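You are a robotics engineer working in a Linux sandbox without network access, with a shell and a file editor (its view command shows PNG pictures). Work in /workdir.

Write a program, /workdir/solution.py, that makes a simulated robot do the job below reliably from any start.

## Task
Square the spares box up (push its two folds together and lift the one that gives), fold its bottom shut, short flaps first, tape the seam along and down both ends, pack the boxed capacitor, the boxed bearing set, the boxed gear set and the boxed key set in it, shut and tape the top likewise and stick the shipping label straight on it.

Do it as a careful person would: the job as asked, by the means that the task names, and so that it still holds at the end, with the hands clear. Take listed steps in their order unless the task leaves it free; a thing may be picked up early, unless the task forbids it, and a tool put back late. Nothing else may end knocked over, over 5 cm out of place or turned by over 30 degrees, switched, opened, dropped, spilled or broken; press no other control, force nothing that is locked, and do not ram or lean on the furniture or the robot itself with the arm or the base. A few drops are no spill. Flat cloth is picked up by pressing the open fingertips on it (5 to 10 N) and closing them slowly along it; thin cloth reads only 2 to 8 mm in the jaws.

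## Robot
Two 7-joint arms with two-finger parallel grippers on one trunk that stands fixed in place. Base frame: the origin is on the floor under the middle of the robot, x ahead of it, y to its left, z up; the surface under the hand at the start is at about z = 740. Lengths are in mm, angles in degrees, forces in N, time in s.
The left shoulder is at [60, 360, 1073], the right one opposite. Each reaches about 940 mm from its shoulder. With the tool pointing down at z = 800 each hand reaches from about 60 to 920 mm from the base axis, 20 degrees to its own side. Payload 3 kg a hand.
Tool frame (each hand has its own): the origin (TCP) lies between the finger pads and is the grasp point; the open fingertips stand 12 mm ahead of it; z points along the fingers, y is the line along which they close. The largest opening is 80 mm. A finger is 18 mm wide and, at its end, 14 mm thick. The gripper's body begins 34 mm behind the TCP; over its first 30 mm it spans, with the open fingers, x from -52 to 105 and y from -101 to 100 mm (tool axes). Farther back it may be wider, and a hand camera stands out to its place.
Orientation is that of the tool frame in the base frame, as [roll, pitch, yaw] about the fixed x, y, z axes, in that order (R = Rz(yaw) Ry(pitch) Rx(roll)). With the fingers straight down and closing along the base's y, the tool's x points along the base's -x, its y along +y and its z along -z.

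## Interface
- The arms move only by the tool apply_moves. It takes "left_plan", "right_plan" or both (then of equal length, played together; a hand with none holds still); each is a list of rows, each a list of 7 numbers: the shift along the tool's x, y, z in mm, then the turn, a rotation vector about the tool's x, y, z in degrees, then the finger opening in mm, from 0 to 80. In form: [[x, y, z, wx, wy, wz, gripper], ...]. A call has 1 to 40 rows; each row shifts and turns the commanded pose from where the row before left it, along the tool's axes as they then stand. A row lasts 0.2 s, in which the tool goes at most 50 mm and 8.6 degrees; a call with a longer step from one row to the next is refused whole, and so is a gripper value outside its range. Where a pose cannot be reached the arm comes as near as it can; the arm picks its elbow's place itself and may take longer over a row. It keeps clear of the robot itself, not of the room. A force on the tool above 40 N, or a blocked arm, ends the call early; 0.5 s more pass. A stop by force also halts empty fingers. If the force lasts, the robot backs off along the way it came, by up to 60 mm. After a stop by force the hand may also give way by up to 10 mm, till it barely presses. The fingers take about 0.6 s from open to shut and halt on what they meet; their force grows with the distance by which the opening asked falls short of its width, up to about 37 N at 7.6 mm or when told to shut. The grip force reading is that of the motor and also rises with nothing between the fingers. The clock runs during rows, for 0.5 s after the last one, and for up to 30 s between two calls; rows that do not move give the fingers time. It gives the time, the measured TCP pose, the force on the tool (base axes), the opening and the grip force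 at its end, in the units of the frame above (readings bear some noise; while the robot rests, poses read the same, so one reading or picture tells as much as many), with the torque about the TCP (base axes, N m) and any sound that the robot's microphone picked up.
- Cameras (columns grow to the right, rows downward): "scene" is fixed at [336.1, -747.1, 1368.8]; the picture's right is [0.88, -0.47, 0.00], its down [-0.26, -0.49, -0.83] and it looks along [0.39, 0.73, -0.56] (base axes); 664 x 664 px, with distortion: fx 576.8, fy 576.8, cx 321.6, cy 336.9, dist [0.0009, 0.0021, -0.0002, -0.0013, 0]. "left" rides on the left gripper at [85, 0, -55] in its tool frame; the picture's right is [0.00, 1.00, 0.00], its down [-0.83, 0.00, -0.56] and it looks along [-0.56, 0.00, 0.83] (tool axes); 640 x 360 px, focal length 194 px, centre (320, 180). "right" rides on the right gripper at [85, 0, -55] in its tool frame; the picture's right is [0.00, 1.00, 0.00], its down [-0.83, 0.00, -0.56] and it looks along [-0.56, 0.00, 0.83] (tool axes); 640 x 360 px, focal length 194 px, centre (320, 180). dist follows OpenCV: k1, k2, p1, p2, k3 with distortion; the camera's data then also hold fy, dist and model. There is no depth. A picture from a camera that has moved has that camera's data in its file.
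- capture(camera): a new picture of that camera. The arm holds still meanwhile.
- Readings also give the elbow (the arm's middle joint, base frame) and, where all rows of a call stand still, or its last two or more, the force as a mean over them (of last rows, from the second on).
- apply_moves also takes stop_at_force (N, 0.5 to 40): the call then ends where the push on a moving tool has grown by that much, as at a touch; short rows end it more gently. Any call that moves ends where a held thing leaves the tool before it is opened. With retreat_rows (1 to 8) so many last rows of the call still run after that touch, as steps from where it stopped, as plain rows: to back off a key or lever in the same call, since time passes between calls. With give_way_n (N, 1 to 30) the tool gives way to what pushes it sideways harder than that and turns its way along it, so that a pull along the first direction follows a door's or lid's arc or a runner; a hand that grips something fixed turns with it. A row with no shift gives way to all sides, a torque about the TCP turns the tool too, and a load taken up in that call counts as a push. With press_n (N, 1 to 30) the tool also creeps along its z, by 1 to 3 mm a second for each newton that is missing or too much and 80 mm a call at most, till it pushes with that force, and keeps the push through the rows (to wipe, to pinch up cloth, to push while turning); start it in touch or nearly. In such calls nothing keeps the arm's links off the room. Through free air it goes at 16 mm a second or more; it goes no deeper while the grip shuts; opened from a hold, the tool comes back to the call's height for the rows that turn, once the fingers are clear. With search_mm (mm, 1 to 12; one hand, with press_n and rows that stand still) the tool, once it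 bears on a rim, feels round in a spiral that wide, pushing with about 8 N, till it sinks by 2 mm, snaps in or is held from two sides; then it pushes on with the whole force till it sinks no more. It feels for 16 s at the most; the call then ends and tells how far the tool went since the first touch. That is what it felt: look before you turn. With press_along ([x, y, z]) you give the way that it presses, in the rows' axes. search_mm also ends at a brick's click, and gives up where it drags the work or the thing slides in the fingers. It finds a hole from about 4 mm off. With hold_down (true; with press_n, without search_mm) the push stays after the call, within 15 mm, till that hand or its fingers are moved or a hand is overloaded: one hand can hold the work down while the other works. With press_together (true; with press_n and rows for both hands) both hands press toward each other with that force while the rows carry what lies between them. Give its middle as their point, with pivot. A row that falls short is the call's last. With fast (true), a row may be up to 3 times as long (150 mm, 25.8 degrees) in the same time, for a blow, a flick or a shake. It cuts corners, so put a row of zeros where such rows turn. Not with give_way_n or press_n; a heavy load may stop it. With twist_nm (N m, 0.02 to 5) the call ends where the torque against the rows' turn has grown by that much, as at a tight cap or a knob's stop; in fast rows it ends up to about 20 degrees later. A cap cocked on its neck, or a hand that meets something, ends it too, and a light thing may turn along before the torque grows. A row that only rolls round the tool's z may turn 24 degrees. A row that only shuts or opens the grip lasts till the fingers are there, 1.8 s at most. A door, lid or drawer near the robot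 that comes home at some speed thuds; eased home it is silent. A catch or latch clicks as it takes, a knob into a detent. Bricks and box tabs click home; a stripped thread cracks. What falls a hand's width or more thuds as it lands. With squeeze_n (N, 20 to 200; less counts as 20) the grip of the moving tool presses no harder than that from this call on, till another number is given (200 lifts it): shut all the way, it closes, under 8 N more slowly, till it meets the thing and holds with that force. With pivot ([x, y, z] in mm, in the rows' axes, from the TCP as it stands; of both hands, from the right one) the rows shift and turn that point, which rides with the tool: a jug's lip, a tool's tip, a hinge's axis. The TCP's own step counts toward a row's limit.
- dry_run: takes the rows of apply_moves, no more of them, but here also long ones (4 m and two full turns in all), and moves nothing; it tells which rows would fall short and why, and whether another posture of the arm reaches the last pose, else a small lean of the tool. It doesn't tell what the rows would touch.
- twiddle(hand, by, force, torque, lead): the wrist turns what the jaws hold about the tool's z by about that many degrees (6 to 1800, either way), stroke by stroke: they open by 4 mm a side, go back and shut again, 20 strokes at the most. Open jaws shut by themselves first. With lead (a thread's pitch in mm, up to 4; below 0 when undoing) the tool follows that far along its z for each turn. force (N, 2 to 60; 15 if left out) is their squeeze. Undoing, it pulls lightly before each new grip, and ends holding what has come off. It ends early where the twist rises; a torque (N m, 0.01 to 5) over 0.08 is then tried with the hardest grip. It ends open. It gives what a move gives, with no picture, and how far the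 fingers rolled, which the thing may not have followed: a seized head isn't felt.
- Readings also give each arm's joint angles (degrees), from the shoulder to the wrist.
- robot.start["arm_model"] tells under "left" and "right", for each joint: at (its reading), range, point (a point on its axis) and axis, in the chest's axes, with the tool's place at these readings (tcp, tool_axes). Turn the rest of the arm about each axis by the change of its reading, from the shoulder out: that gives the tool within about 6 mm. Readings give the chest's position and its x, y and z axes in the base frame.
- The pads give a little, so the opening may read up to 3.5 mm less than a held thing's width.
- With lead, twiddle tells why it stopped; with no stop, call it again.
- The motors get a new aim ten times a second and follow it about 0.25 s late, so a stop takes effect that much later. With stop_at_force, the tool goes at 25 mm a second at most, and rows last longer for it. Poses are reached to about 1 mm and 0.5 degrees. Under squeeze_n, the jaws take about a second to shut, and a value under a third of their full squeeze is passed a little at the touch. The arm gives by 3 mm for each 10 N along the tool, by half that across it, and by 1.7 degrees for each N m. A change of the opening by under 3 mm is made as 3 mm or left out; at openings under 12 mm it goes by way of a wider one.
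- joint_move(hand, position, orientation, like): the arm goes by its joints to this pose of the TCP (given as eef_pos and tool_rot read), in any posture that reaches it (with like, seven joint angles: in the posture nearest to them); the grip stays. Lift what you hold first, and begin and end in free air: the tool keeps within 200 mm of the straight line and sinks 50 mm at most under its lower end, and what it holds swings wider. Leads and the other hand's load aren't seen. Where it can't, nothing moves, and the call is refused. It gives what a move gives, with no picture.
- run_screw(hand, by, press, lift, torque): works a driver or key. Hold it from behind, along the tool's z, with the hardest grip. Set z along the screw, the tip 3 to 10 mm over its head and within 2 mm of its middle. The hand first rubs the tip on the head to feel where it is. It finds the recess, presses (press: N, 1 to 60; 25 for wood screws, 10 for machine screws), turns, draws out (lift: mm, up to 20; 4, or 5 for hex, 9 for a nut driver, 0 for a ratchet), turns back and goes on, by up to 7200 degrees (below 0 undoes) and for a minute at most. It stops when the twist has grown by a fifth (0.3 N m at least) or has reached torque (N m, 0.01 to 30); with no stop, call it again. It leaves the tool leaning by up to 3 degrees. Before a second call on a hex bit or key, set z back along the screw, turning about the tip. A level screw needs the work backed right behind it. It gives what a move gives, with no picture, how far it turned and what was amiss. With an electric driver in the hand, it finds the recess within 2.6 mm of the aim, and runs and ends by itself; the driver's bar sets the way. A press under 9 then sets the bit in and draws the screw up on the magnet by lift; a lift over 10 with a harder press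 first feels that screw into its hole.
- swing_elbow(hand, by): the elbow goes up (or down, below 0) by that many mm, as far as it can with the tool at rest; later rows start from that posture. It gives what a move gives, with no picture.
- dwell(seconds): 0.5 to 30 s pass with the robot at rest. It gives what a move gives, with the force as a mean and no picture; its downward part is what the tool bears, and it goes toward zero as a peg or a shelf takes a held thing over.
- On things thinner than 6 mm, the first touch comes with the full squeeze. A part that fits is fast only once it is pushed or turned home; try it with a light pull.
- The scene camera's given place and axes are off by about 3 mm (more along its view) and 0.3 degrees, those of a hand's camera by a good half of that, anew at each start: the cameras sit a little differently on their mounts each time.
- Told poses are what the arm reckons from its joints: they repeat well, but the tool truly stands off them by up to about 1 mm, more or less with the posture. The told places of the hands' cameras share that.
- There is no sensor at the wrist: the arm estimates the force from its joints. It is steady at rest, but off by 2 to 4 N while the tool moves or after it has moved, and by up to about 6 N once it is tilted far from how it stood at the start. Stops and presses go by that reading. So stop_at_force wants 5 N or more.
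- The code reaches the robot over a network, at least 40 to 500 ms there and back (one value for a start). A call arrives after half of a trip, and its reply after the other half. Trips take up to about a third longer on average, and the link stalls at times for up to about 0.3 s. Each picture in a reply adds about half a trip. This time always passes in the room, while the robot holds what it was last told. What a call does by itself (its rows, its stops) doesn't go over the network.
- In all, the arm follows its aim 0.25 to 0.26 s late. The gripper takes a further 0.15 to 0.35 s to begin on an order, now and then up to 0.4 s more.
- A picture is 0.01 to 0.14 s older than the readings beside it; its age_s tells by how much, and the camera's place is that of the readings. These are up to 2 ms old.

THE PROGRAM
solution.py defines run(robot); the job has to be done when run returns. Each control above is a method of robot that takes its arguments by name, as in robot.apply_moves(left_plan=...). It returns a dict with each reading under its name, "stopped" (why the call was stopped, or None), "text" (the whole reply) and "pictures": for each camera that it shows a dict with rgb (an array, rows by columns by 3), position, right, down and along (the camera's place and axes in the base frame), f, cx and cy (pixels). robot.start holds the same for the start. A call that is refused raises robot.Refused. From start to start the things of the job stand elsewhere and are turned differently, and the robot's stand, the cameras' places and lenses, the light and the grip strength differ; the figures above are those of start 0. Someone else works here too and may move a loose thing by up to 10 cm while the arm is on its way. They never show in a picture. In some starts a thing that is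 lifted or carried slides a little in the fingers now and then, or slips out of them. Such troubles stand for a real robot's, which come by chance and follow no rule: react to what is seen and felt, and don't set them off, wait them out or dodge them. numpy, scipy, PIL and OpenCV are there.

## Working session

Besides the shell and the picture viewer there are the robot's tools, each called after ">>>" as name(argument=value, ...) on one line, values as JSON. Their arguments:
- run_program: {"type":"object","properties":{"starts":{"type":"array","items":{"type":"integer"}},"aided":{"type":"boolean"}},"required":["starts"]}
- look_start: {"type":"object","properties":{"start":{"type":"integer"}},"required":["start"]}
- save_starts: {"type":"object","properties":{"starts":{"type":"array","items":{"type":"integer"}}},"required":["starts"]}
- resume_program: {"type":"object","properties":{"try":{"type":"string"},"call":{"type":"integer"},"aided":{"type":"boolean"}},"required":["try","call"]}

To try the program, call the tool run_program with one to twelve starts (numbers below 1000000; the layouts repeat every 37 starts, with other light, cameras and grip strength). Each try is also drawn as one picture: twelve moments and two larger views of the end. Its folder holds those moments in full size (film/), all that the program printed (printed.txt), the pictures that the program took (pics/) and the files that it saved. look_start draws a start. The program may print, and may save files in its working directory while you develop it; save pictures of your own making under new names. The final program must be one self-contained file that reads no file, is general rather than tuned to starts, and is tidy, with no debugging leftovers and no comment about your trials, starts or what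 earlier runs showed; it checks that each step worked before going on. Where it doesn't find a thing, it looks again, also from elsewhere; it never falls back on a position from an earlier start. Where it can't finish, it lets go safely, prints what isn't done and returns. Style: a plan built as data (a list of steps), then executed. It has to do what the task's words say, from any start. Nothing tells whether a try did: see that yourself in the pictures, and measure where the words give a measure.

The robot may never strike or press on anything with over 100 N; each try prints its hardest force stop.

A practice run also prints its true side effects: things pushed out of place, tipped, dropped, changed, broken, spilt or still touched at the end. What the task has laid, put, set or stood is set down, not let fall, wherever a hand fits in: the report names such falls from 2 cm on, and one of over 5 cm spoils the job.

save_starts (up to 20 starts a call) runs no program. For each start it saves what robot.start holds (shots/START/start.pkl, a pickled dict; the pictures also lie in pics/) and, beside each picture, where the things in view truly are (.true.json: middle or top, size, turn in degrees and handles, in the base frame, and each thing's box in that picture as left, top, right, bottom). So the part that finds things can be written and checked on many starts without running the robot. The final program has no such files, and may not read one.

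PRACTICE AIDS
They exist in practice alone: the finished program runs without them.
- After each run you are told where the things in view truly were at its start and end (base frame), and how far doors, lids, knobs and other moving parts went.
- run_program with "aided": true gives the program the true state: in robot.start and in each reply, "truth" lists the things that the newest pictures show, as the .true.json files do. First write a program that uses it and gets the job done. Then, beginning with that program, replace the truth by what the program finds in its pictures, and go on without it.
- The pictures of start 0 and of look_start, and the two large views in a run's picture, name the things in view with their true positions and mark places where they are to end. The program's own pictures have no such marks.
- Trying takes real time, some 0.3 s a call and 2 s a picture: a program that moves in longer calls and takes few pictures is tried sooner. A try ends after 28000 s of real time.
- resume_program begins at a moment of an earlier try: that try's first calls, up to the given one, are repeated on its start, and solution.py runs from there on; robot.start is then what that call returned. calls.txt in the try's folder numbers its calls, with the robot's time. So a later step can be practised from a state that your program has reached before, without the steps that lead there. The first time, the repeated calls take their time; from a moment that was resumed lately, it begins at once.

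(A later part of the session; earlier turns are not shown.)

View /workdir/v/a.png

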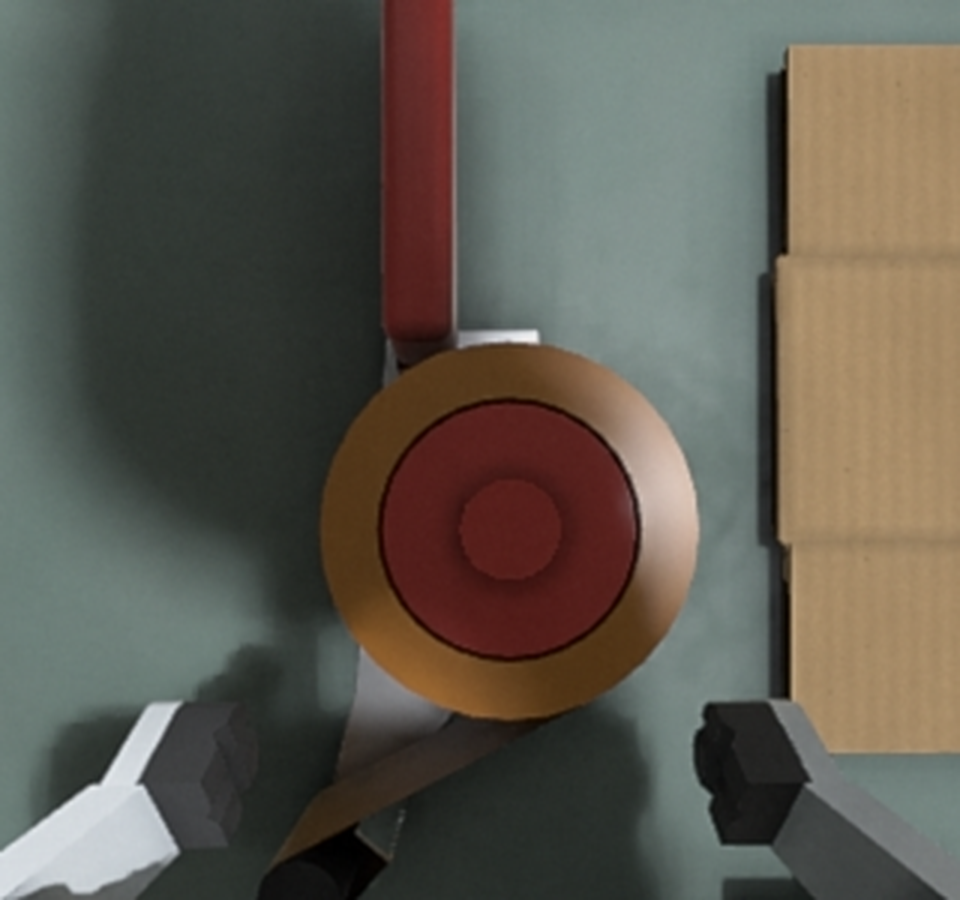

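View /workdir/runs/003_start13/film.png

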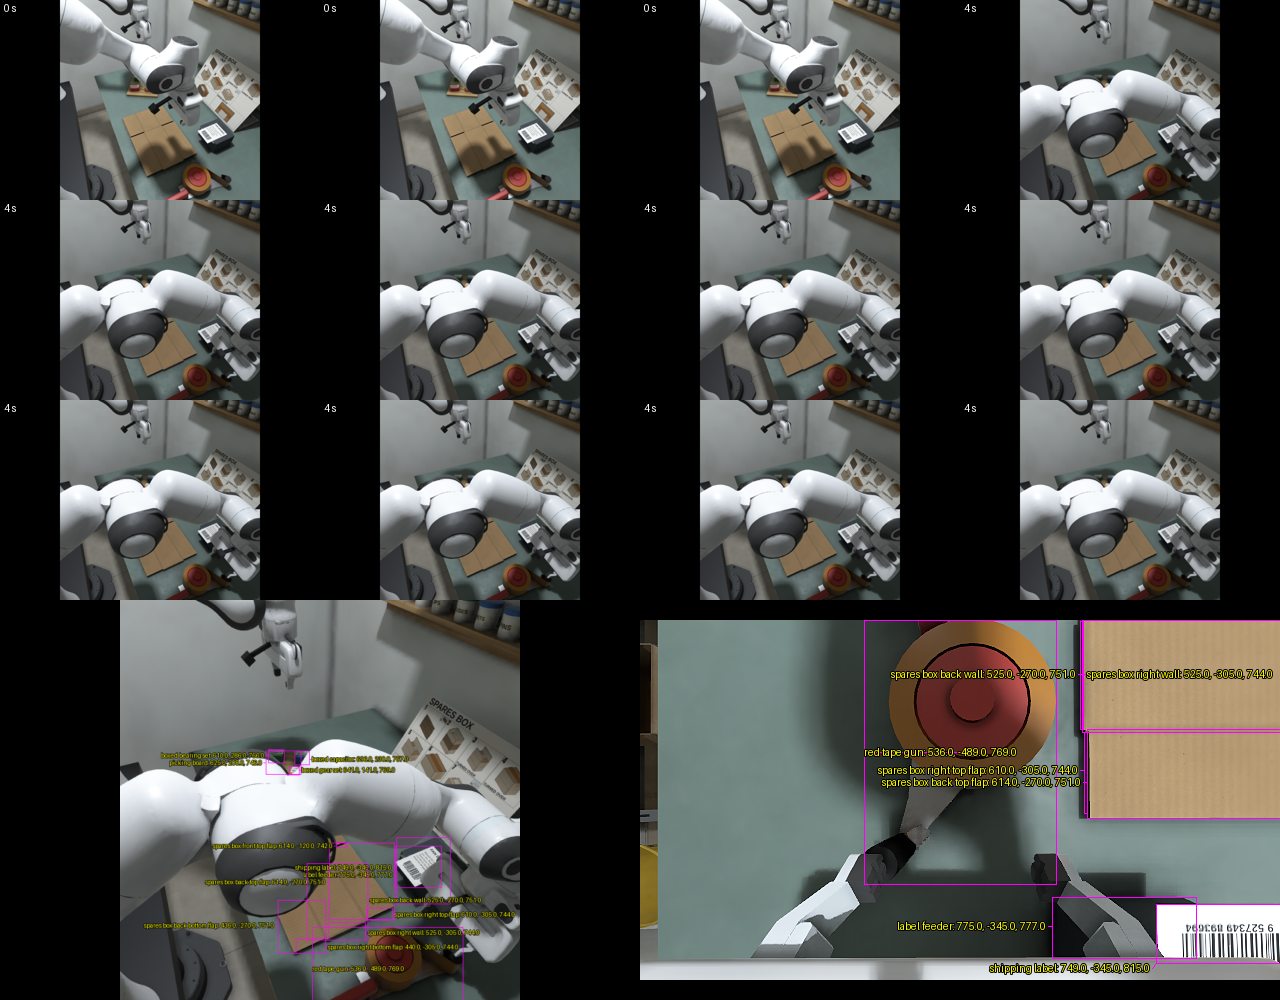

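```bash
cd /workdir; mkdir -p dev; cat > dev/lib.py <<'E'
import numpy as np, os, sys, time, pickle
from scipy.spatial.transform import Rotation as Rot
X,Y,Z=np.eye(3)
def A(*a): return np.array(a,float)
def unit(v): v=np.array(v,float); return v/np.linalg.norm(v)
def rot(axis,deg): return Rot.from_rotvec(unit(axis)*deg,degrees=True).as_matrix()
def tool(z,x):
    z=unit(z); x=unit(np.array(x,float)-z*(np.array(x,float)@z))
    return np.column_stack([x,np.cross(z,x),z])
CT=Rot.from_matrix(np.array([[0,1,0],[-.8275,0,-.5615],[-.5615,0,.8275]]).T).as_matrix()
def campose(target,along,dist,right):
    along=unit(along); right=unit(np.array(right,float)-along*(np.array(right,float)@along))
    R=np.column_stack([right,np.cross(along,right),along])@CT.T
    return np.array(target,float)-along*dist-R@A(85,0,-55),R
np.set_printoptions(precision=1,suppress=True,linewidth=200)
class Bot:
    def __init__(s,robot):
        s.robot=robot; s.r=robot.start; s.T={}
        s.g={h:min(80.,max(0.,float(s.r[h+'_width']))) if h+'_width' in s.r else 80. for h in('left','right')}
        s.upd(robot.start)
        if 'left_eef_pos' not in s.r: s.upd(robot.dwell(seconds=.5))
        for h in s.g:
            s.g[h]=float(np.clip(s.r[h+'_width'],0,80)) if s.r[h+'_gripper_force']<5 else 0.
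    def upd(s,r):
        if 'left_eef_pos' in r: s.r=r
        for t in r.get('truth',[]): s.T[t['name'].replace('spares box ','')]=t
        return r
    def pose(s,h): return np.array(s.r[h+'_eef_pos'],float), Rot.from_euler('xyz',s.r[h+'_tool_rot'],degrees=True).as_matrix()
    def f(s,h): return np.array(s.r[h+'_ft_force'],float)
    def plan(s,paths,step=45,turn=8):
        """paths: {hand:[(p,R,g),...]} equal lengths"""
        cur={h:s.pose(h) for h in paths}; out={h:[] for h in paths}
        for k in range(len(next(iter(paths.values())))):
            n=1
            for h in paths:
                p,R=cur[h]; p2,R2=paths[h][k][:2]
                n=max(n,int(np.ceil(max(np.linalg.norm(p2-p)/step,Rot.from_matrix(R.T@R2).magnitude()*180/np.pi/turn))))
            for h in paths:
                p,R=cur[h]; w=paths[h][k]; p2,R2=w[:2]
                if len(w)>2 and w[2] is not None: s.g[h]=float(w[2])
                rv=Rot.from_matrix(R.T@R2).as_rotvec(degrees=True)
                for i in range(n):
                    out[h].append([*map(float,R.T@(p2-p)/n),*map(float,rv/n),s.g[h]]); R=R@Rot.from_rotvec(rv/n,degrees=True).as_matrix()
                cur[h]=(p2,R2)
        return out
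    def move(s,paths,step=45,turn=8,hold=0,**kw):
        out=s.plan(paths,step,turn)
        for h in out: out[h]+=[[0,0,0,0,0,0,s.g[h]]]*hold
        n=len(next(iter(out.values())))
        for i in range(0,n,40):
            r=s.upd(s.robot.apply_moves(**{h+'_plan':out[h][i:i+40] for h in out},**kw))
            if r['stopped']: print('  STOPPED',r['stopped']); break
        for h in paths:
            p,R=s.pose(h); p2,R2=paths[h][-1][:2]
            e=np.linalg.norm(p-p2); a=Rot.from_matrix(R.T@R2).magnitude()*180/np.pi
            if (e>4 or a>2) and not kw: print('  OFF',h,p-p2,round(a,1),s.r[h+'_joint angles'])
        s.extra(r)
        return r
    def extra(s,r):
        for l in r['text'].split('\n'):
            if not l.startswith(('time','left_','right_','chest','left joints','right joints')): print('  >>',l[:250])
    def go(s,h,p,R=None,g=None,**kw):
        return s.move({h:[(np.array(p,float),s.pose(h)[1] if R is None else R,g)]},**kw)
    def grip(s,h,g,**kw):
        s.g[h]=float(g); r=s.upd(s.robot.apply_moves(**{h+'_plan':[[0,0,0,0,0,0,float(g)]]*2},**kw)); s.extra(r); return r
    def jm(s,h,p,R,like=None):
        kw={} if like is None else {'like':like}
        r=s.upd(s.robot.joint_move(hand=h,position=list(map(float,p)),orientation=list(map(float,Rot.from_matrix(R).as_euler('xyz',degrees=True))),**kw)); s.extra(r); return r
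    def cap(s,c): return s.upd(s.robot.capture(camera=c))['pictures'][c]
    def st(s,tag=''):
        print(tag,'t',s.r['time'],*[f"{h[0]} {s.pose(h)[0]} F{s.f(h)} w{s.r[h+'_width']}" for h in('left','right')])
    def ang(s):
        print('   ',{k.replace(' flap','').replace('bottom','b').replace('top','t'):v['now'] for k,v in s.T.items() if 'now' in v}, s.T.get('spares box',{}).get('centre'), s.T.get('spares box',{}).get('yaw'), s.T.get('spares box',{}).get('tilt'))
E
cat > solution.py <<'E'
import sys; sys.path.insert(0,'/workdir/dev')
from lib import *
def run(robot):
    b=Bot(robot)
    n=A(675,-535,765)
    def look(t,al,d,rt):
        p,R=campose(t,al,d,rt); b.go('right',b.pose('right')[0]*[1,1,0]+Z*max(950,b.pose('right')[0][2])); b.move({'right':[(p*[1,1,0]+Z*max(950,p[2]),R),(p,R)]}); b.cap('right'); b.st()
    look(n-X*20+Y*15,-Z,150,Y)
    look(A(540,-490,765),-Z,260,X)
    look(n+Y*20,A(0,-.5,-.8),140,X)
    look(n+Y*10,A(0,.6,-.8),140,-X)
    look(A(480,-500,765),A(0,.7,-.7),190,-X)
    look(A(749,-345,815),A(.7,0,-.6),170,Y)
    look(A(950,-100,850),A(.7,0,-.7),300,Y)
E
```

```text
(no output)
```

>>> run_program(starts=[13])

```text
start 13: the program ran to its end; ended at 31 s after 21 calls; force stops 0; side effects: none; picture: runs/004_start13/film.png
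truly, at the start (base frame, mm): spares box middle [525.0, -120.0, 742.0], turned -90.0 degrees; boxed capacitor middle [696.0, 230.0, 767.0], turned 147.0 degrees; spares box inside top [480.0, -120.0, 818.0], turned -90.0 degrees; boxed bearing set middle [610.0, 286.0, 766.0], turned 152.0 degrees; boxed gear set middle [641.0, 141.0, 769.0], turned 142.0 degrees; boxed key set middle [551.0, 188.0, 765.0], turned 159.0 degrees; shipping label middle [749.0, -345.0, 815.0], turned -90.0 degrees; spares box back wall middle [525.0, -270.0, 751.0], turned to 178.0 degrees (shut 90.0, open 0.0); spares box right wall middle [525.0, -305.0, 744.0], turned to 2.0 degrees (shut 90.0, open 0.0); spares box back top flap middle [614.0, -270.0, 751.0], turned to 0.0 degrees (shut 90.0, open 0.0); spares box right top flap middle [610.0, -305.0, 744.0], turned to -0.0 degrees (shut 90.0, open 0.0); spares box back bottom flap middle [436.0, -270.0, 751.0], turned to 0.0 degrees (shut 90.0, open 0.0); spares box right bottom flap middle [440.0, -305.0, 744.0], turned to -0.0 degrees (shut 90.0, open 0.0); red tape gun middle [536.0, -489.0, 769.0], turned 0.0 degrees; label feeder middle [775.0, -345.0, 777.0], turned -90.0 degrees; spares box front top flap middle [614.0, -120.0, 742.0], turned to 0.0 degrees (shut 90.0, open 0.0)
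truly, at the end (base frame, mm): spares box middle [525.0, -120.0, 742.0], turned -90.0 degrees; boxed capacitor middle [696.0, 230.0, 767.0], turned 147.0 degrees; spares box inside top [480.0, -120.0, 818.0], turned -90.0 degrees; boxed bearing set middle [610.0, 286.0, 766.0], turned 152.0 degrees; boxed gear set middle [641.0, 141.0, 769.0], turned 142.0 degrees; boxed key set middle [551.0, 188.0, 765.0], turned 159.0 degrees; shipping label middle [749.0, -345.0, 815.0], turned -90.0 degrees; packing leaflet middle [995.0, -145.0, 873.0], turned -90.0 degrees; picking board middle [625.0, 208.0, 746.0], turned 150.0 degrees; pin tub middle [1109.0, -77.0, 1231.0], turned -90.0 degrees; label feeder middle [775.0, -345.0, 777.0], turned -90.0 degrees; spares box left top flap middle [610.0, -85.0, 748.0], turned to 0.0 degrees (shut 90.0, open 0.0); spares box front top flap middle [614.0, -120.0, 742.0], turned to 0.0 degrees (shut 90.0, open 0.0); rivet tub middle [1109.0, -1.0, 1231.0], turned -108.0 degrees; spares box back top flap middle [614.0, -270.0, 751.0], turned to 0.0 degrees (shut 90.0, open 0.0); fuse tub middle [1109.0, 75.0, 1231.0], turned -81.0 degrees
truly, parts that move: spares box back wall turns from 90 (shut) to 0 (open) degrees: 178 at the start, 178 to 178 on the way, 178 at the end; spares box right wall turns from 90 (shut) to 0 (open) degrees: 2 at the start, 2 to 2 on the way, 2 at the end; spares box back top flap turns from 90 (shut) to 0 (open) degrees: 0 at the start, 0 to 0 on the way, 0 at the end; spares box right top flap turns from 90 (shut) to 0 (open) degrees: -0 at the start, -0 to -0 on the way, -0 at the end; spares box back bottom flap turns from 90 (shut) to 0 (open) degrees: 0 at the start, 0 to 0 on the way, 0 at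 the end; spares box right bottom flap turns from 90 (shut) to 0 (open) degrees: -0 at the start, -0 to -0 on the way, -0 at the end; spares box front top flap turns from 90 (shut) to 0 (open) degrees: 0 at the start, 0 to 0 on the way, 0 at the end; spares box left top flap turns from 90 (shut) to 0 (open) degrees: 0 at the start, 0 to 0 on the way, 0 at the end
ght hand): the arm was blocked; the commanded pose is now the measured one
  OFF right [-24.6  16.2 135.4] 3.2 [-7.1, 41.3, -6.1, 72.4, -2.4, 96.9, -12.4]
  >> the right wrist leant on something, up to 169 N
  >> hardest press of base, trunk or arm so far: 41 N
  >> stops so far: 1
  >> stopped in row 7 (right hand): the arm was blocked; the commanded pose is now the measured one
 t 4.6 l [ 628.1  211.5 1074.1] F[-1.5  0.4  0.7] w80.0 r [ 669.9 -503.8  957.2] F[ 2.2 -0.9  0.1] w80.0
  >> hardest press of base, trunk or arm so far: 41 N
  >> stops so far: 1
  >> hardest press of base, trunk or arm so far: 41 N
  >> stops so far: 1
 t 9.3 l [ 628.2  211.3 1074. ] F[-2.4  1.4  0.7] w80.0 r [ 539.9 -529.8  931.6] F[ 1.6  1.  -3.3] w80.0
  >> hardest press of base, trunk or arm so far: 41 N
  >> stops so far: 1
  >> hardest press of base, trunk or arm so far: 41 N
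  >> stops so far: 1
 t 12.7 l [ 627.8  211.6 1074. ] F[-1.8  1.2 -0.1] w80.0 r [ 675.1 -524.3  826.1] F[-0.6  0.6 -0.8] w80.0
  >> hardest press of base, trunk or arm so far: 41 N
  >> stops so far: 1
  OFF right [  0.1  -0.2 124.1] 96.7 [45.5, 84.3, -96.6, 99.7, 84.5, 97.5, 118.6]
  >> right hand out of reach, approached as far as the arm can: row 12 (row 12: joint 7 at its end (1 is at the shoulder); short by 0.0 mm and 8.0 degrees)
  >> hardest press of base, trunk or arm so far: 41 N
  >> stops so far: 1
 t 17.6 l [ 627.9  212.1 1073.9] F[-1.1 -1.2 -1. ] w80.0 r [ 675.1 -521.7  950.2] F[ 0.6  0.7 -1.2] w80.0
  >> hardest press of base, trunk or arm so far: 41 N
  >> stops so far: 1
  OFF right [193.8  18.2  87.7] 96.4 [44.3, 92.4, -102.2, 99.9, 91.6, 104.5, 118.8]
  >> right hand out of reach, approached as far as the arm can: row 1 (row 1: joint 7 at its end (1 is at the shoulder); short by 14.0 mm and 7.0 degrees)
  >> hardest press of base, trunk or arm so far: 41 N
  >> stops so far: 1
 t 19.8 l [ 628.   211.6 1073.9] F[-0.1 -0.9 -0.6] w80.0 r [ 673.8 -522.3  949. ] F[ 1.4 -0.6  0.6] w80.0
  >> hardest press of base, trunk or arm so far: 41 N
  >> stops so far: 1
  >> hardest press of base, trunk or arm so far: 41 N
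  >> stops so far: 1
 t 26.6 l [ 627.8  211.6 1074. ] F[ 0.  -1.1  1.6] w80.0 r [ 716.  -345.5  895.2] F[ 0.4  1.4 -0.6] w80.0
  >> hardest press of base, trunk or arm so far: 41 N
  >> stops so far: 1
  >> hardest press of base, trunk or arm so far: 41 N
  >> stops so far: 1
 t 30.4 l [ 627.7  211.5 1073.9] F[ 0.1 -2.3 -1.5] w80.0 r [ 831.7  -99.8 1023. ] F[ 0.5 -1.7 -0.2] w80.0
```

```bash
cd /workdir; head -c 900 runs/004_start13/printed.txt; python3 -c "
from PIL import Image
W=Image.new('RGB',(3*560,2*560))
for k,i in enumerate([10,22,31,35,18,25]):
    W.paste(Image.open(f'shots/{i}/pics/000_scene.png').resize((560,560)),((k%3)*560,(k//3)*560))
W.save('v/a.png')
"; python3 - <<'E'
import json
N={}
for i in range(37):
    for c in ['scene','left','right']:
        for t in json.load(open(f'/workdir/shots/{i}/pics/000_{c}.true.json'))['things']:
            if not t['name'].startswith(('spares','boxed','shipping','picking')): N.setdefault(t['name'],{})[i]=(t['centre'],t['size'],t['yaw'])
for n in N: print(n,list(N[n].items())[:4])
E
```

```text
  STOPPED stopped in row 7 (right hand): the arm was blocked; the commanded pose is now the measured one
  OFF right [-24.6  16.2 135.4] 3.2 [-7.1, 41.3, -6.1, 72.4, -2.4, 96.9, -12.4]
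  >> the right wrist leant on something, up to 169 N
  >> hardest press of base, trunk or arm so far: 41 N
  >> stops so far: 1
  >> stopped in row 7 (right hand): the arm was blocked; the commanded pose is now the measured one
 t 4.6 l [ 628.1  211.5 1074.1] F[-1.5  0.4  0.7] w80.0 r [ 669.9 -503.8  957.2] F[ 2.2 -0.9  0.1] w80.0
  >> hardest press of base, trunk or arm so far: 41 N
  >> stops so far: 1
  >> hardest press of base, trunk or arm so far: 41 N
  >> stops so far: 1
 t 9.3 l [ 628.2  211.3 1074. ] F[-2.4  1.4  0.7] w80.0 r [ 539.9 -529.8  931.6] F[ 1.6  1.  -3.3] w80.0
  >> hardest press of base, trunk or arm so far: 41 N
  >> stops so far: 1
  >> hardest press of base, trunk or arm so far: 41 label feeder [(8, ([815.0, -239.0, 777.0], [120.0, 118.0, 75.0], -105.0)), (13, ([775.0, -345.0, 777.0], [120.0, 118.0, 75.0], -90.0)), (24, ([867.0, -180.0, 777.0], [120.0, 118.0, 75.0], -109.0)), (26, ([843.0, -282.0, 777.0], [120.0, 118.0, 75.0], -100.0))]
red tape gun [(10, ([677.0, -430.0, 769.0], [307.0, 125.0, 58.0], 21.0)), (11, ([667.0, -408.0, 769.0], [307.0, 125.0, 58.0], -4.0)), (13, ([536.0, -489.0, 769.0], [307.0, 125.0, 58.0], 0.0)), (18, ([571.0, -505.0, 769.0], [307.0, 125.0, 58.0], -11.0))]
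```

View /workdir/v/a.png

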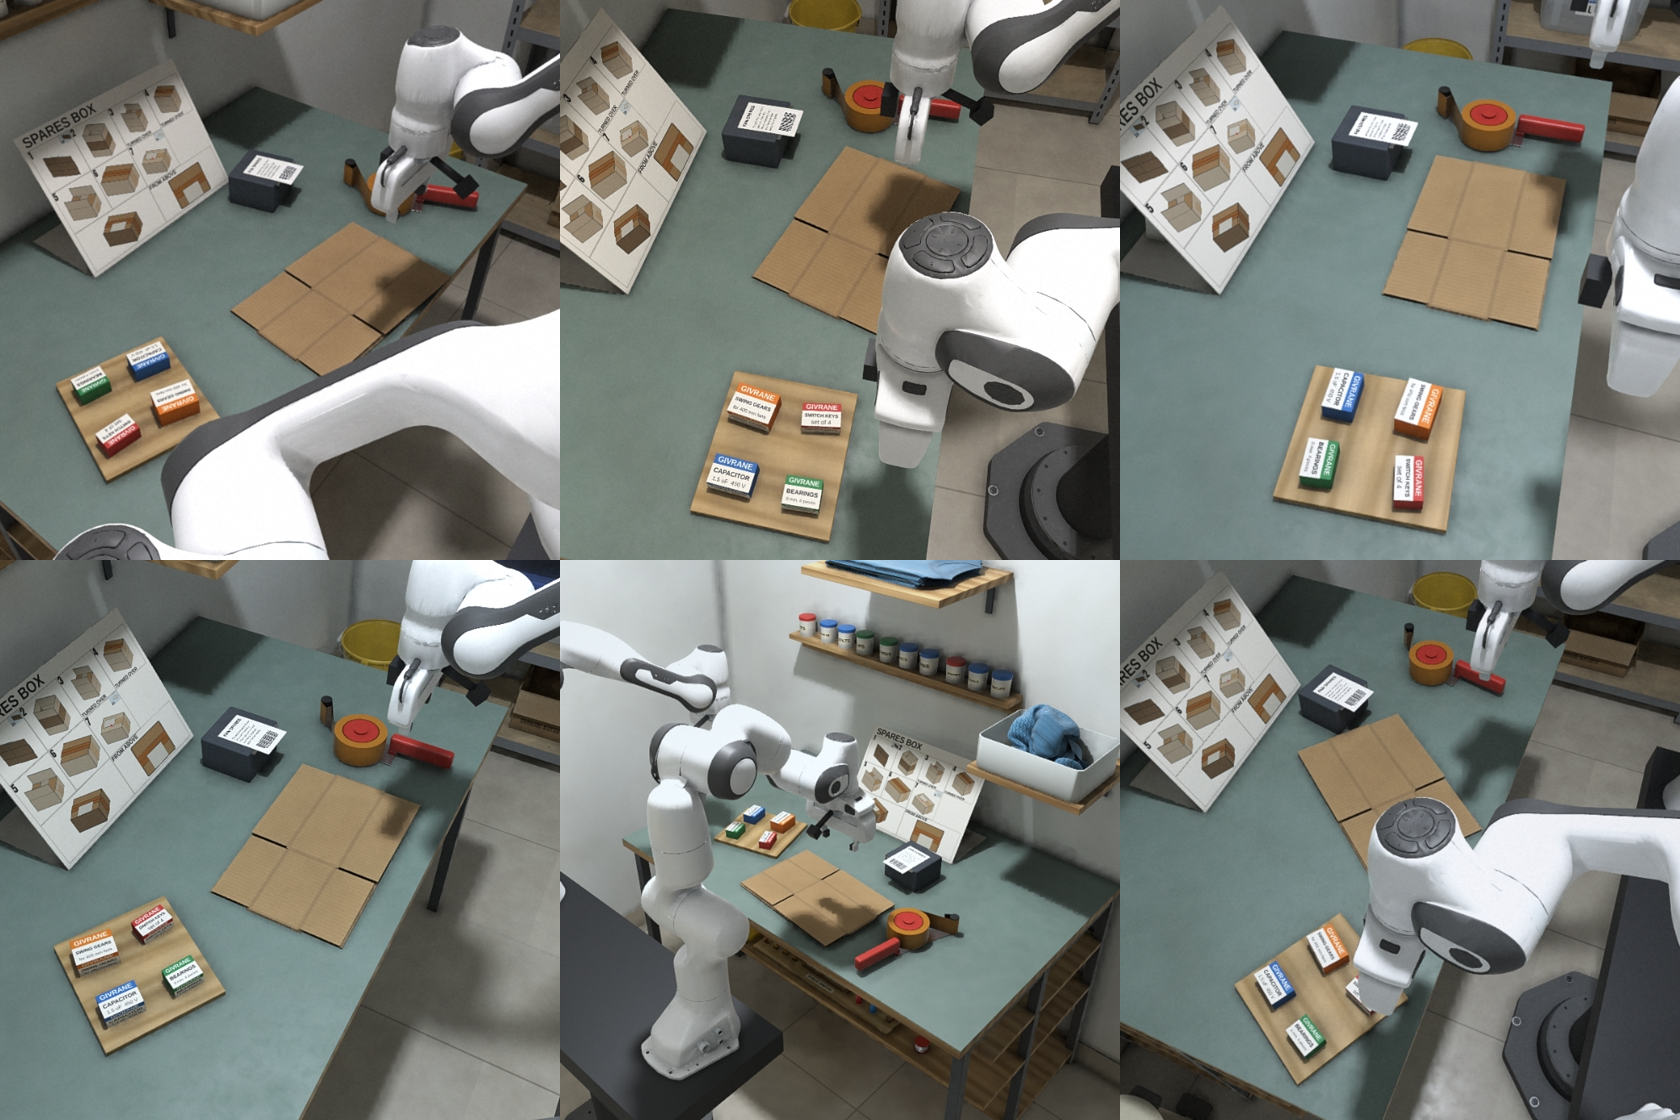

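```bash
cd /workdir; ls runs/004_start13/pics/*.png; python3 -c "
from PIL import Image
import glob
f=sorted(glob.glob('runs/004_start13/pics/0*_right.png'))[1:]
W=Image.new('RGB',(2*640,3*360))
for k,i in enumerate([0,1,2,3,5,6]):
    W.paste(Image.open(f[i]),((k%2)*640,(k//2)*360))
W.save('v/a.png')
W=Image.new('RGB',(2*664,664))
for k,i in enumerate([18,10]):
    W.paste(Image.open(f'shots/{i}/pics/000_scene.png'),(k*664,0))
W.save('v/b.png')
"
```

```text
runs/004_start13/pics/000_left.png
runs/004_start13/pics/000_right.png
runs/004_start13/pics/000_scene.png
runs/004_start13/pics/003_right.png
runs/004_start13/pics/007_right.png
runs/004_start13/pics/011_right.png
runs/004_start13/pics/014_right.png
runs/004_start13/pics/018_right.png
runs/004_start13/pics/022_right.png
runs/004_start13/pics/025_right.png
```

View /workdir/v/a.png

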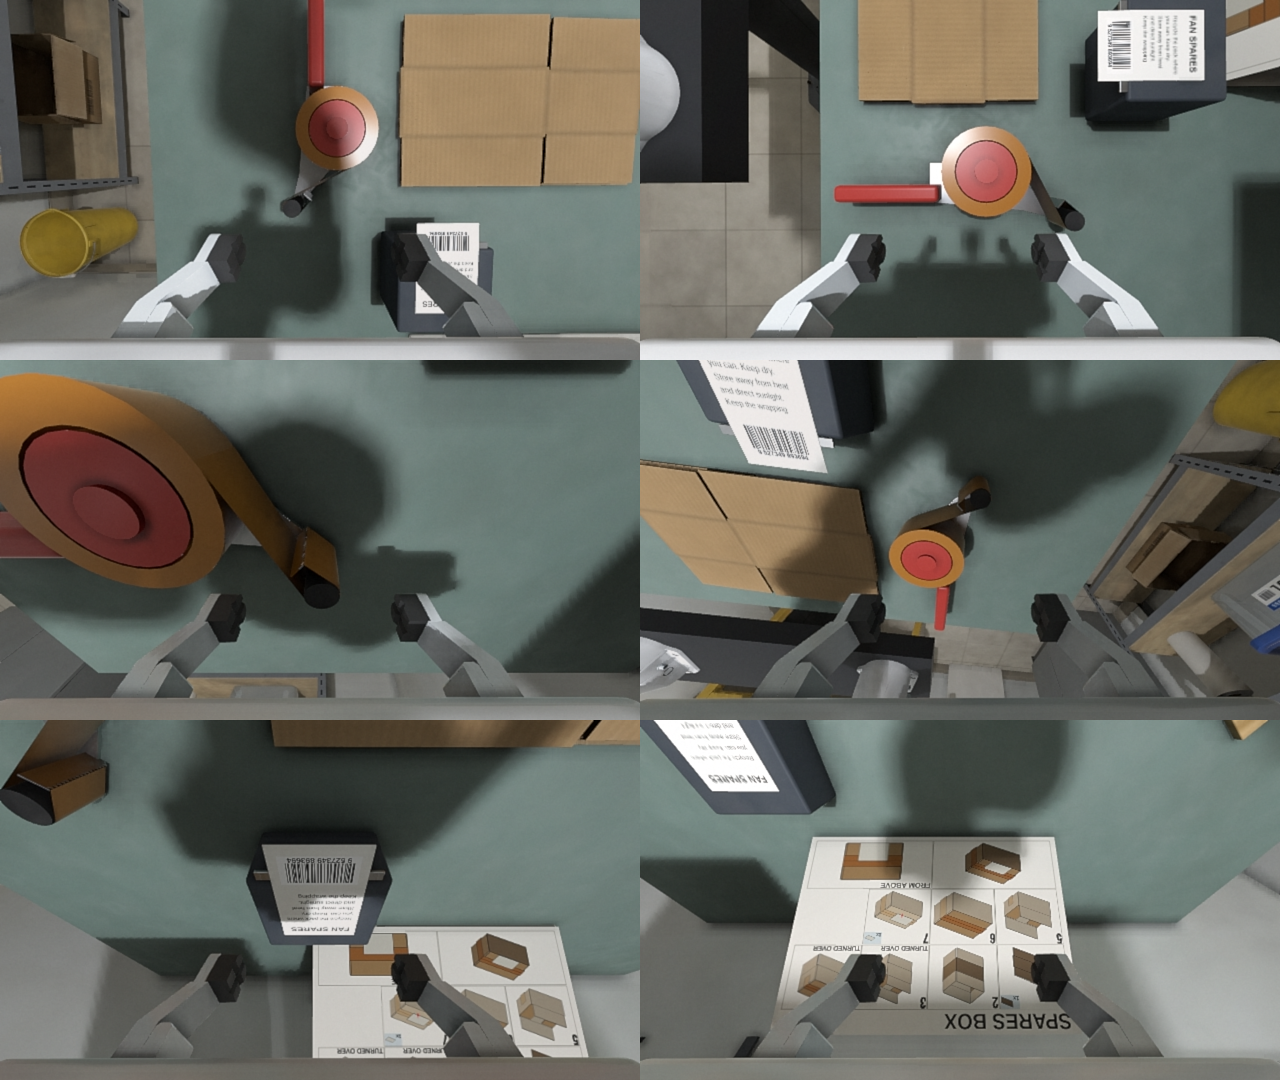

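View /workdir/v/b.png

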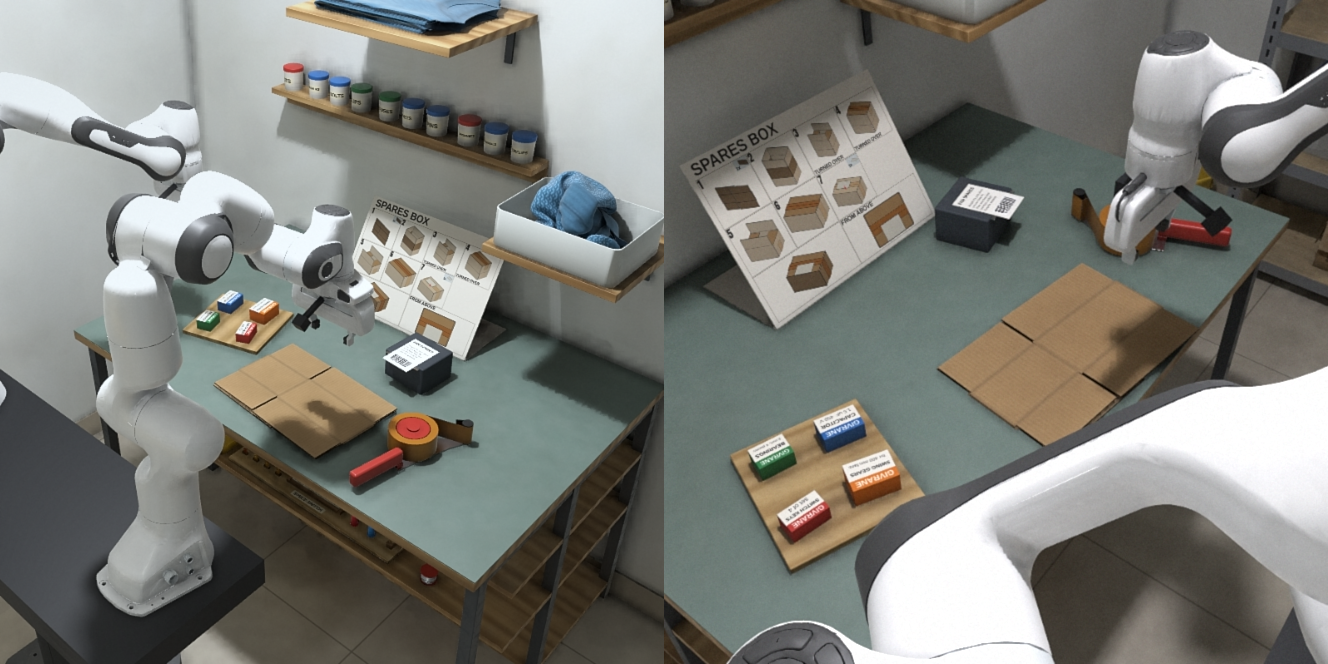

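```bash
cd /workdir; cat > dev/geo.py <<'E'
import numpy as np, json, cv2
from PIL import Image
np.set_printoptions(precision=1,suppress=True,linewidth=200)
def load(path):
    c=json.load(open(path.replace('.png','.json')))
    for k in('position','right','down','along'): c[k]=np.array(c[k],float)
    c['rgb']=np.array(Image.open(path).convert('RGB')); return c
def ray(c,u,v): return c['along']+c['right']*(u-c['cx'])/c['f']+c['down']*(v-c['cy'])/c.get('fy',c['f'])
def onz(c,u,v,z): d=ray(c,u,v); return c['position']+d*(z-c['position'][2])/d[2]
def proj(c,P):
    d=np.array(P,float)-c['position']; w=d@c['along']
    return np.stack([c['cx']+c['f']*(d@c['right'])/w,c['cy']+c.get('fy',c['f'])*(d@c['down'])/w],-1)
def tri(obs):
    M=np.zeros((3,3));b=np.zeros(3)
    for c,u,v in obs:
        d=ray(c,u,v); d/=np.linalg.norm(d); Q=np.eye(3)-np.outer(d,d); M+=Q; b+=Q@c['position']
    return np.linalg.solve(M,b)
def ortho(c,o,e1,e2,w,h,s=1.):
    """view of plane o+e1*a+e2*b, a in[0,w], b in[0,h], s px/mm"""
    a,b=np.meshgrid(np.arange(int(w*s))/s,np.arange(int(h*s))/s)
    P=np.array(o,float)+a[...,None]*np.array(e1,float)+b[...,None]*np.array(e2,float)
    uv=proj(c,P).astype(np.float32)
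    return cv2.remap(c['rgb'],uv[...,0],uv[...,1],cv2.INTER_CUBIC)
def sheet(ims,cols,path='/workdir/v/a.png',scale=1.):
    ims=[Image.open(i).convert('RGB') if isinstance(i,str) else Image.fromarray(i) for i in ims]
    ims=[i.resize((int(i.width*scale),int(i.height*scale)),Image.LANCZOS) for i in ims]
    w=max(i.width for i in ims); h=max(i.height for i in ims)
    W=Image.new('RGB',(w*cols,h*((len(ims)+cols-1)//cols)))
    for k,i in enumerate(ims): W.paste(i,((k%cols)*w,(k//cols)*h))
    W.save(path)
E
python3 - <<'E'
import sys; sys.path.insert(0,'/workdir/dev')
from geo import *
a=load('/workdir/shots/18/pics/000_scene.png'); b=load('/workdir/shots/10/pics/000_scene.png')
print('table18',onz(a,74,330,740),onz(a,476,582,740), 'leaflet',onz(a,465,359,740))
print('table10',onz(b,1290-664,217,740),onz(b,968-664,102,740),'leaflet',onz(b,778-664,329,740),onz(b,935-664,213,740))
off=onz(b,1290-664,217,740)-onz(a,476,582,740); print(off)
b2=dict(b); b2['position']=b['position']-off
print('shelf corner(18 frame)',tri([(a,483,248),(b2,967-664,41)]))
p=tri([(a,483,248),(b2,967-664,41)]); print(onz(a,614,303,p[2]))
c=load('/workdir/runs/004_start13/pics/007_right.png'); print('table13',onz(c,180,100,740))
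c=load('/workdir/runs/004_start13/pics/003_right.png'); print('table13',onz(c,152,100,740))
c=load('/workdir/runs/004_start13/pics/025_right.png'); print('leaflet13',onz(c,173,117,740),onz(c,415,117,740),onz(c,540,203,740))
E
```

```text
table18 [384.3 432.1 740. ] [ 384.8 -818.2  740. ] leaflet [ 957.8 -398.3  740. ]
table10 [ 493.4 -696.8  740. ] [1308.6 -691.7  740. ] leaflet [1057.8  149.8  740. ] [1067.5 -277.7  740. ]
[108.6 121.5  -0. ]
shelf corner(18 frame) [ 905.8 -444.8 1091.2]
[ 889.  -767.4 1091.2]
table13 [ 334.8 -372.1  740. ]
table13 [ 517.4 -763.9  740. ]
leaflet13 [ 902.5 -360.8  740. ] [902.4  68.1 740. ] [1147.9  487.5  740. ]
```

```bash
cd /workdir
sed -i "s/if not l.startswith(('time','left_','right_','chest','left joints','right joints'))/if not l.startswith(('time','left_','right_','chest','left joints','right joints','hardest','stops so far'))/" dev/lib.py
cat > solution.py <<'E'
import sys; sys.path.insert(0,'/workdir/dev')
from lib import *
def run(robot):
    b=Bot(robot)
    t=b.T['spares box']; a=np.radians(t['yaw']); u=A(np.cos(a),np.sin(a),0); c=A(*t['centre'][:2],740); v=np.cross(Z,u)
    PA=c-u*110; PB=c+u*110
    RL=tool(-Z,-u); RR=tool(-Z,-u)
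    pl=PA-u*15+Z*13.5; pr=PB+u*170+Z*13.5
    b.move({'left':[(pl+Z*120,RL,0),(pl,RL)],'right':[(pr+Z*120,RR,0),(pr,RR)]},hold=2); b.st('down')
    b.cap('left'); b.ang()
    for k in range(8):
        pr=pr-u*2.5
        b.move({'left':[(pl,RL)],'right':[(pr,RR)]},hold=2); b.st(k)
    b.cap('left'); b.ang()
    off=(pr-PB)@u-150
    print('off',off)
    for th in (8,15,25,35,45):
        p=PB+u*(150*np.cos(np.radians(th))+off)+Z*(13.5+150*np.sin(np.radians(th))-6)
        b.move({'left':[(pl,RL)],'right':[(p,RR)]},hold=2,step=10); b.st(th); b.cap('left'); b.ang()
    b.cap('scene')
    b.go('right',p+u*45,step=10,hold=3); b.st('rel'); b.cap('left'); b.ang()
E
```

```text
(no output)
```

>>> run_program(starts=[4], aided=true)

```text
start 4: the program ran to its end; ended at 29 s after 24 calls; force stops 1, the hardest at 49 N; side effects: none; picture: runs/005_start4/film.png
truly, at the start (base frame, mm): spares box middle [537.0, 22.0, 742.0], turned -87.0 degrees; boxed capacitor middle [654.0, 286.0, 767.0], turned 37.0 degrees; spares box inside top [492.0, 19.0, 818.0], turned -87.0 degrees; boxed bearing set middle [736.0, 347.0, 766.0], turned 42.0 degrees; boxed gear set middle [589.0, 368.0, 769.0], turned 32.0 degrees; boxed key set middle [665.0, 437.0, 765.0], turned 48.0 degrees; shipping label middle [817.0, -300.0, 815.0], turned -72.0 degrees; spares box back bottom flap middle [456.0, -133.0, 751.0], turned to 0.0 degrees (shut 90.0, open 0.0); spares box back wall middle [545.0, -128.0, 751.0], turned to 178.0 degrees (shut 90.0, open 0.0); spares box front bottom flap middle [448.0, 17.0, 742.0], turned to 0.0 degrees (shut 90.0, open 0.0); spares box left bottom flap middle [450.0, 52.0, 748.0], turned to 0.0 degrees (shut 90.0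, open 0.0); spares box left wall middle [535.0, 57.0, 748.0], turned to 2.0 degrees (shut 90.0, open 0.0); spares box right bottom flap middle [462.0, -168.0, 744.0], turned to -0.0 degrees (shut 90.0, open 0.0); spares box right wall middle [547.0, -163.0, 744.0], turned to 2.0 degrees (shut 90.0, open 0.0); spares box back top flap middle [633.0, -123.0, 751.0], turned to 0.0 degrees (shut 90.0, open 0.0); spares box front top flap middle [626.0, 26.0, 742.0], turned to 0.0 degrees (shut 90.0, open 0.0)
truly, at the end (base frame, mm): spares box middle [538.0, 28.0, 742.0], turned -87.0 degrees; spares box inside top [494.0, 25.0, 818.0], turned -87.0 degrees; boxed bearing set middle [736.0, 347.0, 766.0], turned 42.0 degrees; shipping label middle [817.0, -300.0, 815.0], turned -72.0 degrees; spares box left wall middle [536.0, 63.0, 748.0], turned to 2.0 degrees (shut 90.0, open 0.0); spares box left bottom flap middle [451.0, 58.0, 748.0], turned to 0.1 degrees (shut 90.0, open 0.0); spares box left top flap middle [621.0, 68.0, 748.0], turned to 0.1 degrees (shut 90.0, open 0.0); spares box right wall middle [549.0, -157.0, 744.0], turned to 2.0 degrees (shut 90.0, open 0.0); spares box front bottom flap middle [449.0, 23.0, 742.0], turned to 0.0 degrees (shut 90.0, open 0.0); spares box front top flap middle [627.0, 34.0, 742.0], turned to -0.0 degrees (shut 90.0, open 0.0); spares box back wall middle [547.0, -121.0, 751.0], turned to 178.0 degrees (shut 90.0, open 0.0); spares box right bottom flap middle [465.0, -162.0, 744.0], turned to 0.1 degrees (shut 90.0, open 0.0); spares box right top flap middle [634.0, -151.0, 744.0], turned to 0.1 degrees (shut 90.0, open 0.0); spares box back bottom flap middle [458.0, -127.0, 751.0], turned to 0.3 degrees (shut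 90.0, open 0.0); spares box back top flap middle [636.0, -116.0, 751.0], turned to 0.3 degrees (shut 90.0, open 0.0); picking board middle [658.0, 360.0, 746.0], turned 40.0 degrees
truly, parts that move: spares box back bottom flap turns from 90 (shut) to 0 (open) degrees: 0 at the start, 0 to 0.3 on the way, 0.3 at the end; spares box back wall turns from 90 (shut) to 0 (open) degrees: 178 at the start, 178 to 178 on the way, 178 at the end; spares box front bottom flap turns from 90 (shut) to 0 (open) degrees: 0 at the start, 0 to 0 on the way, 0 at the end; spares box left bottom flap turns from 90 (shut) to 0 (open) degrees: 0 at the start, 0 to 0.1 on the way, 0.1 at the end; spares box left wall turns from 90 (shut) to 0 (open) degrees: 2 at the start, 2 to 2 on the way, 2 at the end; spares box right bottom flap turns from 90 (shut) to 0 (open) degrees: -0 at the start, -0 to 0.1 on the way, 0.1 at the end; spares box right wall turns from 90 (shut) to 0 (open) degrees: 2 at the start, 2 to 2 on the way, 2 at the end; spares box back top flap turns from 90 (shut) to 0 (open) degrees: 0 at the start, 0 to 0.3 on the way, 0.3 at the end
-237.6  767.7] F[-0.3 -7.3 -1. ] w0.0
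    {'back b': 0.0, 'back wall': 178.0, 'front b': 0.0, 'left b': 0.0, 'left wall': 2.0, 'right b': -0.0, 'right wall': 2.0, 'back t': 0.0, 'front t': 0.0, 'left t': 0.0, 'right t': -0.0} [537.0, 31.0, 746.0] -87.0 2
15 t 19.0 l [530.6 149.8 753.4] F[-0.2 12.6  1.1] w0.0 r [ 550.2 -235.2  786.4] F[  0.2 -11.8  -0.8] w0.0
    {'back b': 0.0, 'back wall': 178.0, 'front b': 0.0, 'left b': 0.0, 'left wall': 2.0, 'right b': -0.0, 'right wall': 2.0, 'back t': 0.0, 'front t': 0.0, 'left t': 0.0, 'right t': -0.0} [537.0, 32.0, 752.0] -87.0 5
  OFF left [ 0.1  4.9 -0.2] 0.8 [15.6, 31.2, 6.7, 131.2, -11.2, 18.6, -54.4]
  OFF right [ 1.1 -5.4  1. ] 0.2 [23.4, 21.3, -7.6, 135.2, 6.9, 23.7, 97.2]
25 t 21.1 l [530.6 151.7 753.3] F[-1.  24.6  3.2] w0.0 r [ 551.  -229.   811.9] F[  1.3 -27.2   3.5] w0.0
    {'back b': 0.0, 'back wall': 178.0, 'front b': 0.0, 'left b': 0.0, 'left wall': 2.0, 'right b': -0.0, 'right wall': 2.0, 'back t': 0.0, 'front t': 0.0, 'left t': 0.0, 'right t': -0.0} [538.0, 35.0, 761.0] -87.0 10
  STOPPED stopped in row 4 (right hand): the force on the tool passed its limit at 49 N (the readings are from after the stop); the commanded pose is now the measured one
  OFF left [ 0.3  6.8 -0.5] 0.7 [15.6, 31.2, 6.5, 131.4, -11.5, 18.3, -54.3]
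  OFF right [  2.  -11.9  -4.3] 0.7 [24.6, 19.0, -8.3, 135.3, 6.2, 25.9, 98.9]
  >> stopped in row 4 (right hand): the force on the tool passed its limit at 49 N (the readings are from after the stop); the commanded pose is now the measured one
35 t 22.9 l [530.8 153.6 753. ] F[ 1.7 -0.5 -0.1] w0.0 r [ 551.2 -222.5  829.2] F[-0.3  1.2 -0.2] w0.0
    {'back b': 0.0, 'back wall': 178.0, 'front b': 0.0, 'left b': 0.1, 'left wall': 2.0, 'right b': 0.1, 'right wall': 2.0, 'back t': 0.0, 'front t': -0.0, 'left t': 0.1, 'right t': 0.1} [538.0, 34.0, 742.0] -87.0 0
45 t 25.2 l [530.7 146.7 753.3] F[1.5 0.  0.1] w0.0 r [ 548.3 -194.9  853.7] F[ 0.8  1.8 -1.4] w0.0
    {'back b': 0.0, 'back wall': 178.0, 'front b': 0.0, 'left b': 0.1, 'left wall': 2.0, 'right b': 0.1, 'right wall': 2.0, 'back t': 0.0, 'front t': -0.0, 'left t': 0.1, 'right t': 0.1} [538.0, 28.0, 742.0] -87.0 0
rel t 28.4 l [530.7 146.7 753.3] F[1.5 0.1 0. ] w0.0 r [ 550.3 -238.5  853.3] F[-1.   0.9 -0.2] w0.0
    {'back b': 0.0, 'back wall': 178.0, 'front b': 0.0, 'left b': 0.1, 'left wall': 2.0, 'right b': 0.1, 'right wall': 2.0, 'back t': 0.0, 'front t': -0.0, 'left t': 0.1, 'right t': 0.1} [538.0, 28.0, 742.0] -87.0 0
```

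```bash
cd /workdir; head -14 runs/005_start4/printed.txt | cut -c1-200; head -12 runs/005_start4/calls.txt | tr '\n' ';'; ls runs/005_start4/pics | head -12; python3 - <<'E'
import sys,glob; sys.path.insert(0,'/workdir/dev')
from geo import *
f=sorted(glob.glob('/workdir/runs/005_start4/pics/0*_left.png'))
sheet([np.array(Image.open(i))[60:330,120:520] for i in (f[2],f[5])],2,scale=1.6)
E
cat > solution.py <<'E'
import sys; sys.path.insert(0,'/workdir/dev')
from lib import *
def run(robot):
    b=Bot(robot)
    pl,RL=b.pose('left'); pr,RR=b.pose('right'); u=unit((pr-pl)*[1,1,0])
    for k in range(14):
        b.go('right',b.pose('right')[0]-u*1.2,RR,hold=2); b.st(k)
        if k%3==2: b.cap('left'); b.ang()
        if b.r['stopped']: break
    b.cap('left'); b.ang()
E
```

```text
down t 3.9 l [529.9 146.6 753.3] F[ 0.4 -0.6  0. ] w0.0 r [ 551.6 -258.4  753.5] F[-0.3  0.6 -1.4] w0.0
    {'back b': 0.0, 'back wall': 178.0, 'front b': 0.0, 'left b': 0.0, 'left wall': 2.0, 'right b': -0.0, 'right wall': 2.0, 'back t': 0.0, 'front t': 0.0, 'left t': 0.0, 'right t': -0.0} [537.0, 22.0
0 t 5.6 l [531.2 146.2 753.3] F[-0.6 -0.8  0.6] w0.0 r [ 551.8 -254.5  753.2] F[-0.8  1.1 -1.2] w0.0
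1 t 7.0 l [530.6 147.6 753.5] F[ 0.1 -1.1  0.9] w0.0 r [ 551.3 -253.5  753.4] F[ 0.4  1.6 -0.5] w0.0
2 t 8.3 l [530.2 146.5 753.5] F[ 0.4 -0.5  0.1] w0.0 r [ 551.  -249.3  753.7] F[-0.9  1.5 -1.5] w0.0
3 t 9.7 l [530.3 146.5 753.5] F[ 1.  -0.1  0.4] w0.0 r [ 551.7 -247.4  753.7] F[-1.1 -0.2  0.4] w0.0
4 t 11.1 l [530.6 147.5 753.6] F[ 1.3 -0.2  0.8] w0.0 r [ 550.8 -245.2  753.7] F[-0.6  0.8  0.4] w0.0
5 t 12.4 l [530.9 146.2 753.4] F[0.9 0.1 1.1] w0.0 r [ 550.8 -243.   753.5] F[-0.1  1.6 -0.3] w0.0
6 t 13.8 l [530.3 146.7 753.6] F[0.9 0.  0.5] w0.0 r [ 550.4 -240.4  753.4] F[-0.4  0.9 -0.1] w0.0
7 t 15.2 l [530.2 148.2 753.3] F[1.  2.9 1.4] w0.0 r [ 551.1 -238.7  753.5] F[-0.2 -3.4  0.2] w0.0
    {'back b': 0.0, 'back wall': 178.0, 'front b': 0.0, 'left b': 0.0, 'left wall': 2.0, 'right b': -0.0, 'right wall': 2.0, 'back t': 0.0, 'front t': 0.0, 'left t': 0.0, 'right t': -0.0} [537.0, 30.0
off 5.684341886080802e-14
8 t 17.1 l [530.5 148.9 753.4] F[ 0.9  7.4 -0.1] w0.0 r [ 550.4 -237.6  767.7] F[-0.3 -7.3 -1. ] w0.0
    {'back b': 0.0, 'back wall': 178.0, 'front b': 0.0, 'left b': 0.0, 'left wall': 2.0, 'right b': -0.0, 'right wall': 2.0, 'back t': 0.0, 'front t': 0.0, 'left t': 0.0, 'right t': -0.0} [537.0, 31.0
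1 3.9 s apply_moves;2 4.1 s capture;3 5.6 s apply_moves;4 7.0 s apply_moves;5 8.3 s apply_moves;6 9.7 s apply_moves;7 11.1 s apply_moves;8 12.4 s apply_moves;9 13.8 s apply_moves;10 15.2 s apply_moves;11 15.4 s capture;12 17.1 s apply_moves;000_left.json
000_left.png
000_right.json
000_right.png
000_scene.json
000_scene.png
002_left.json
002_left.png
013_left.json
013_left.png
016_left.json
016_left.png
```

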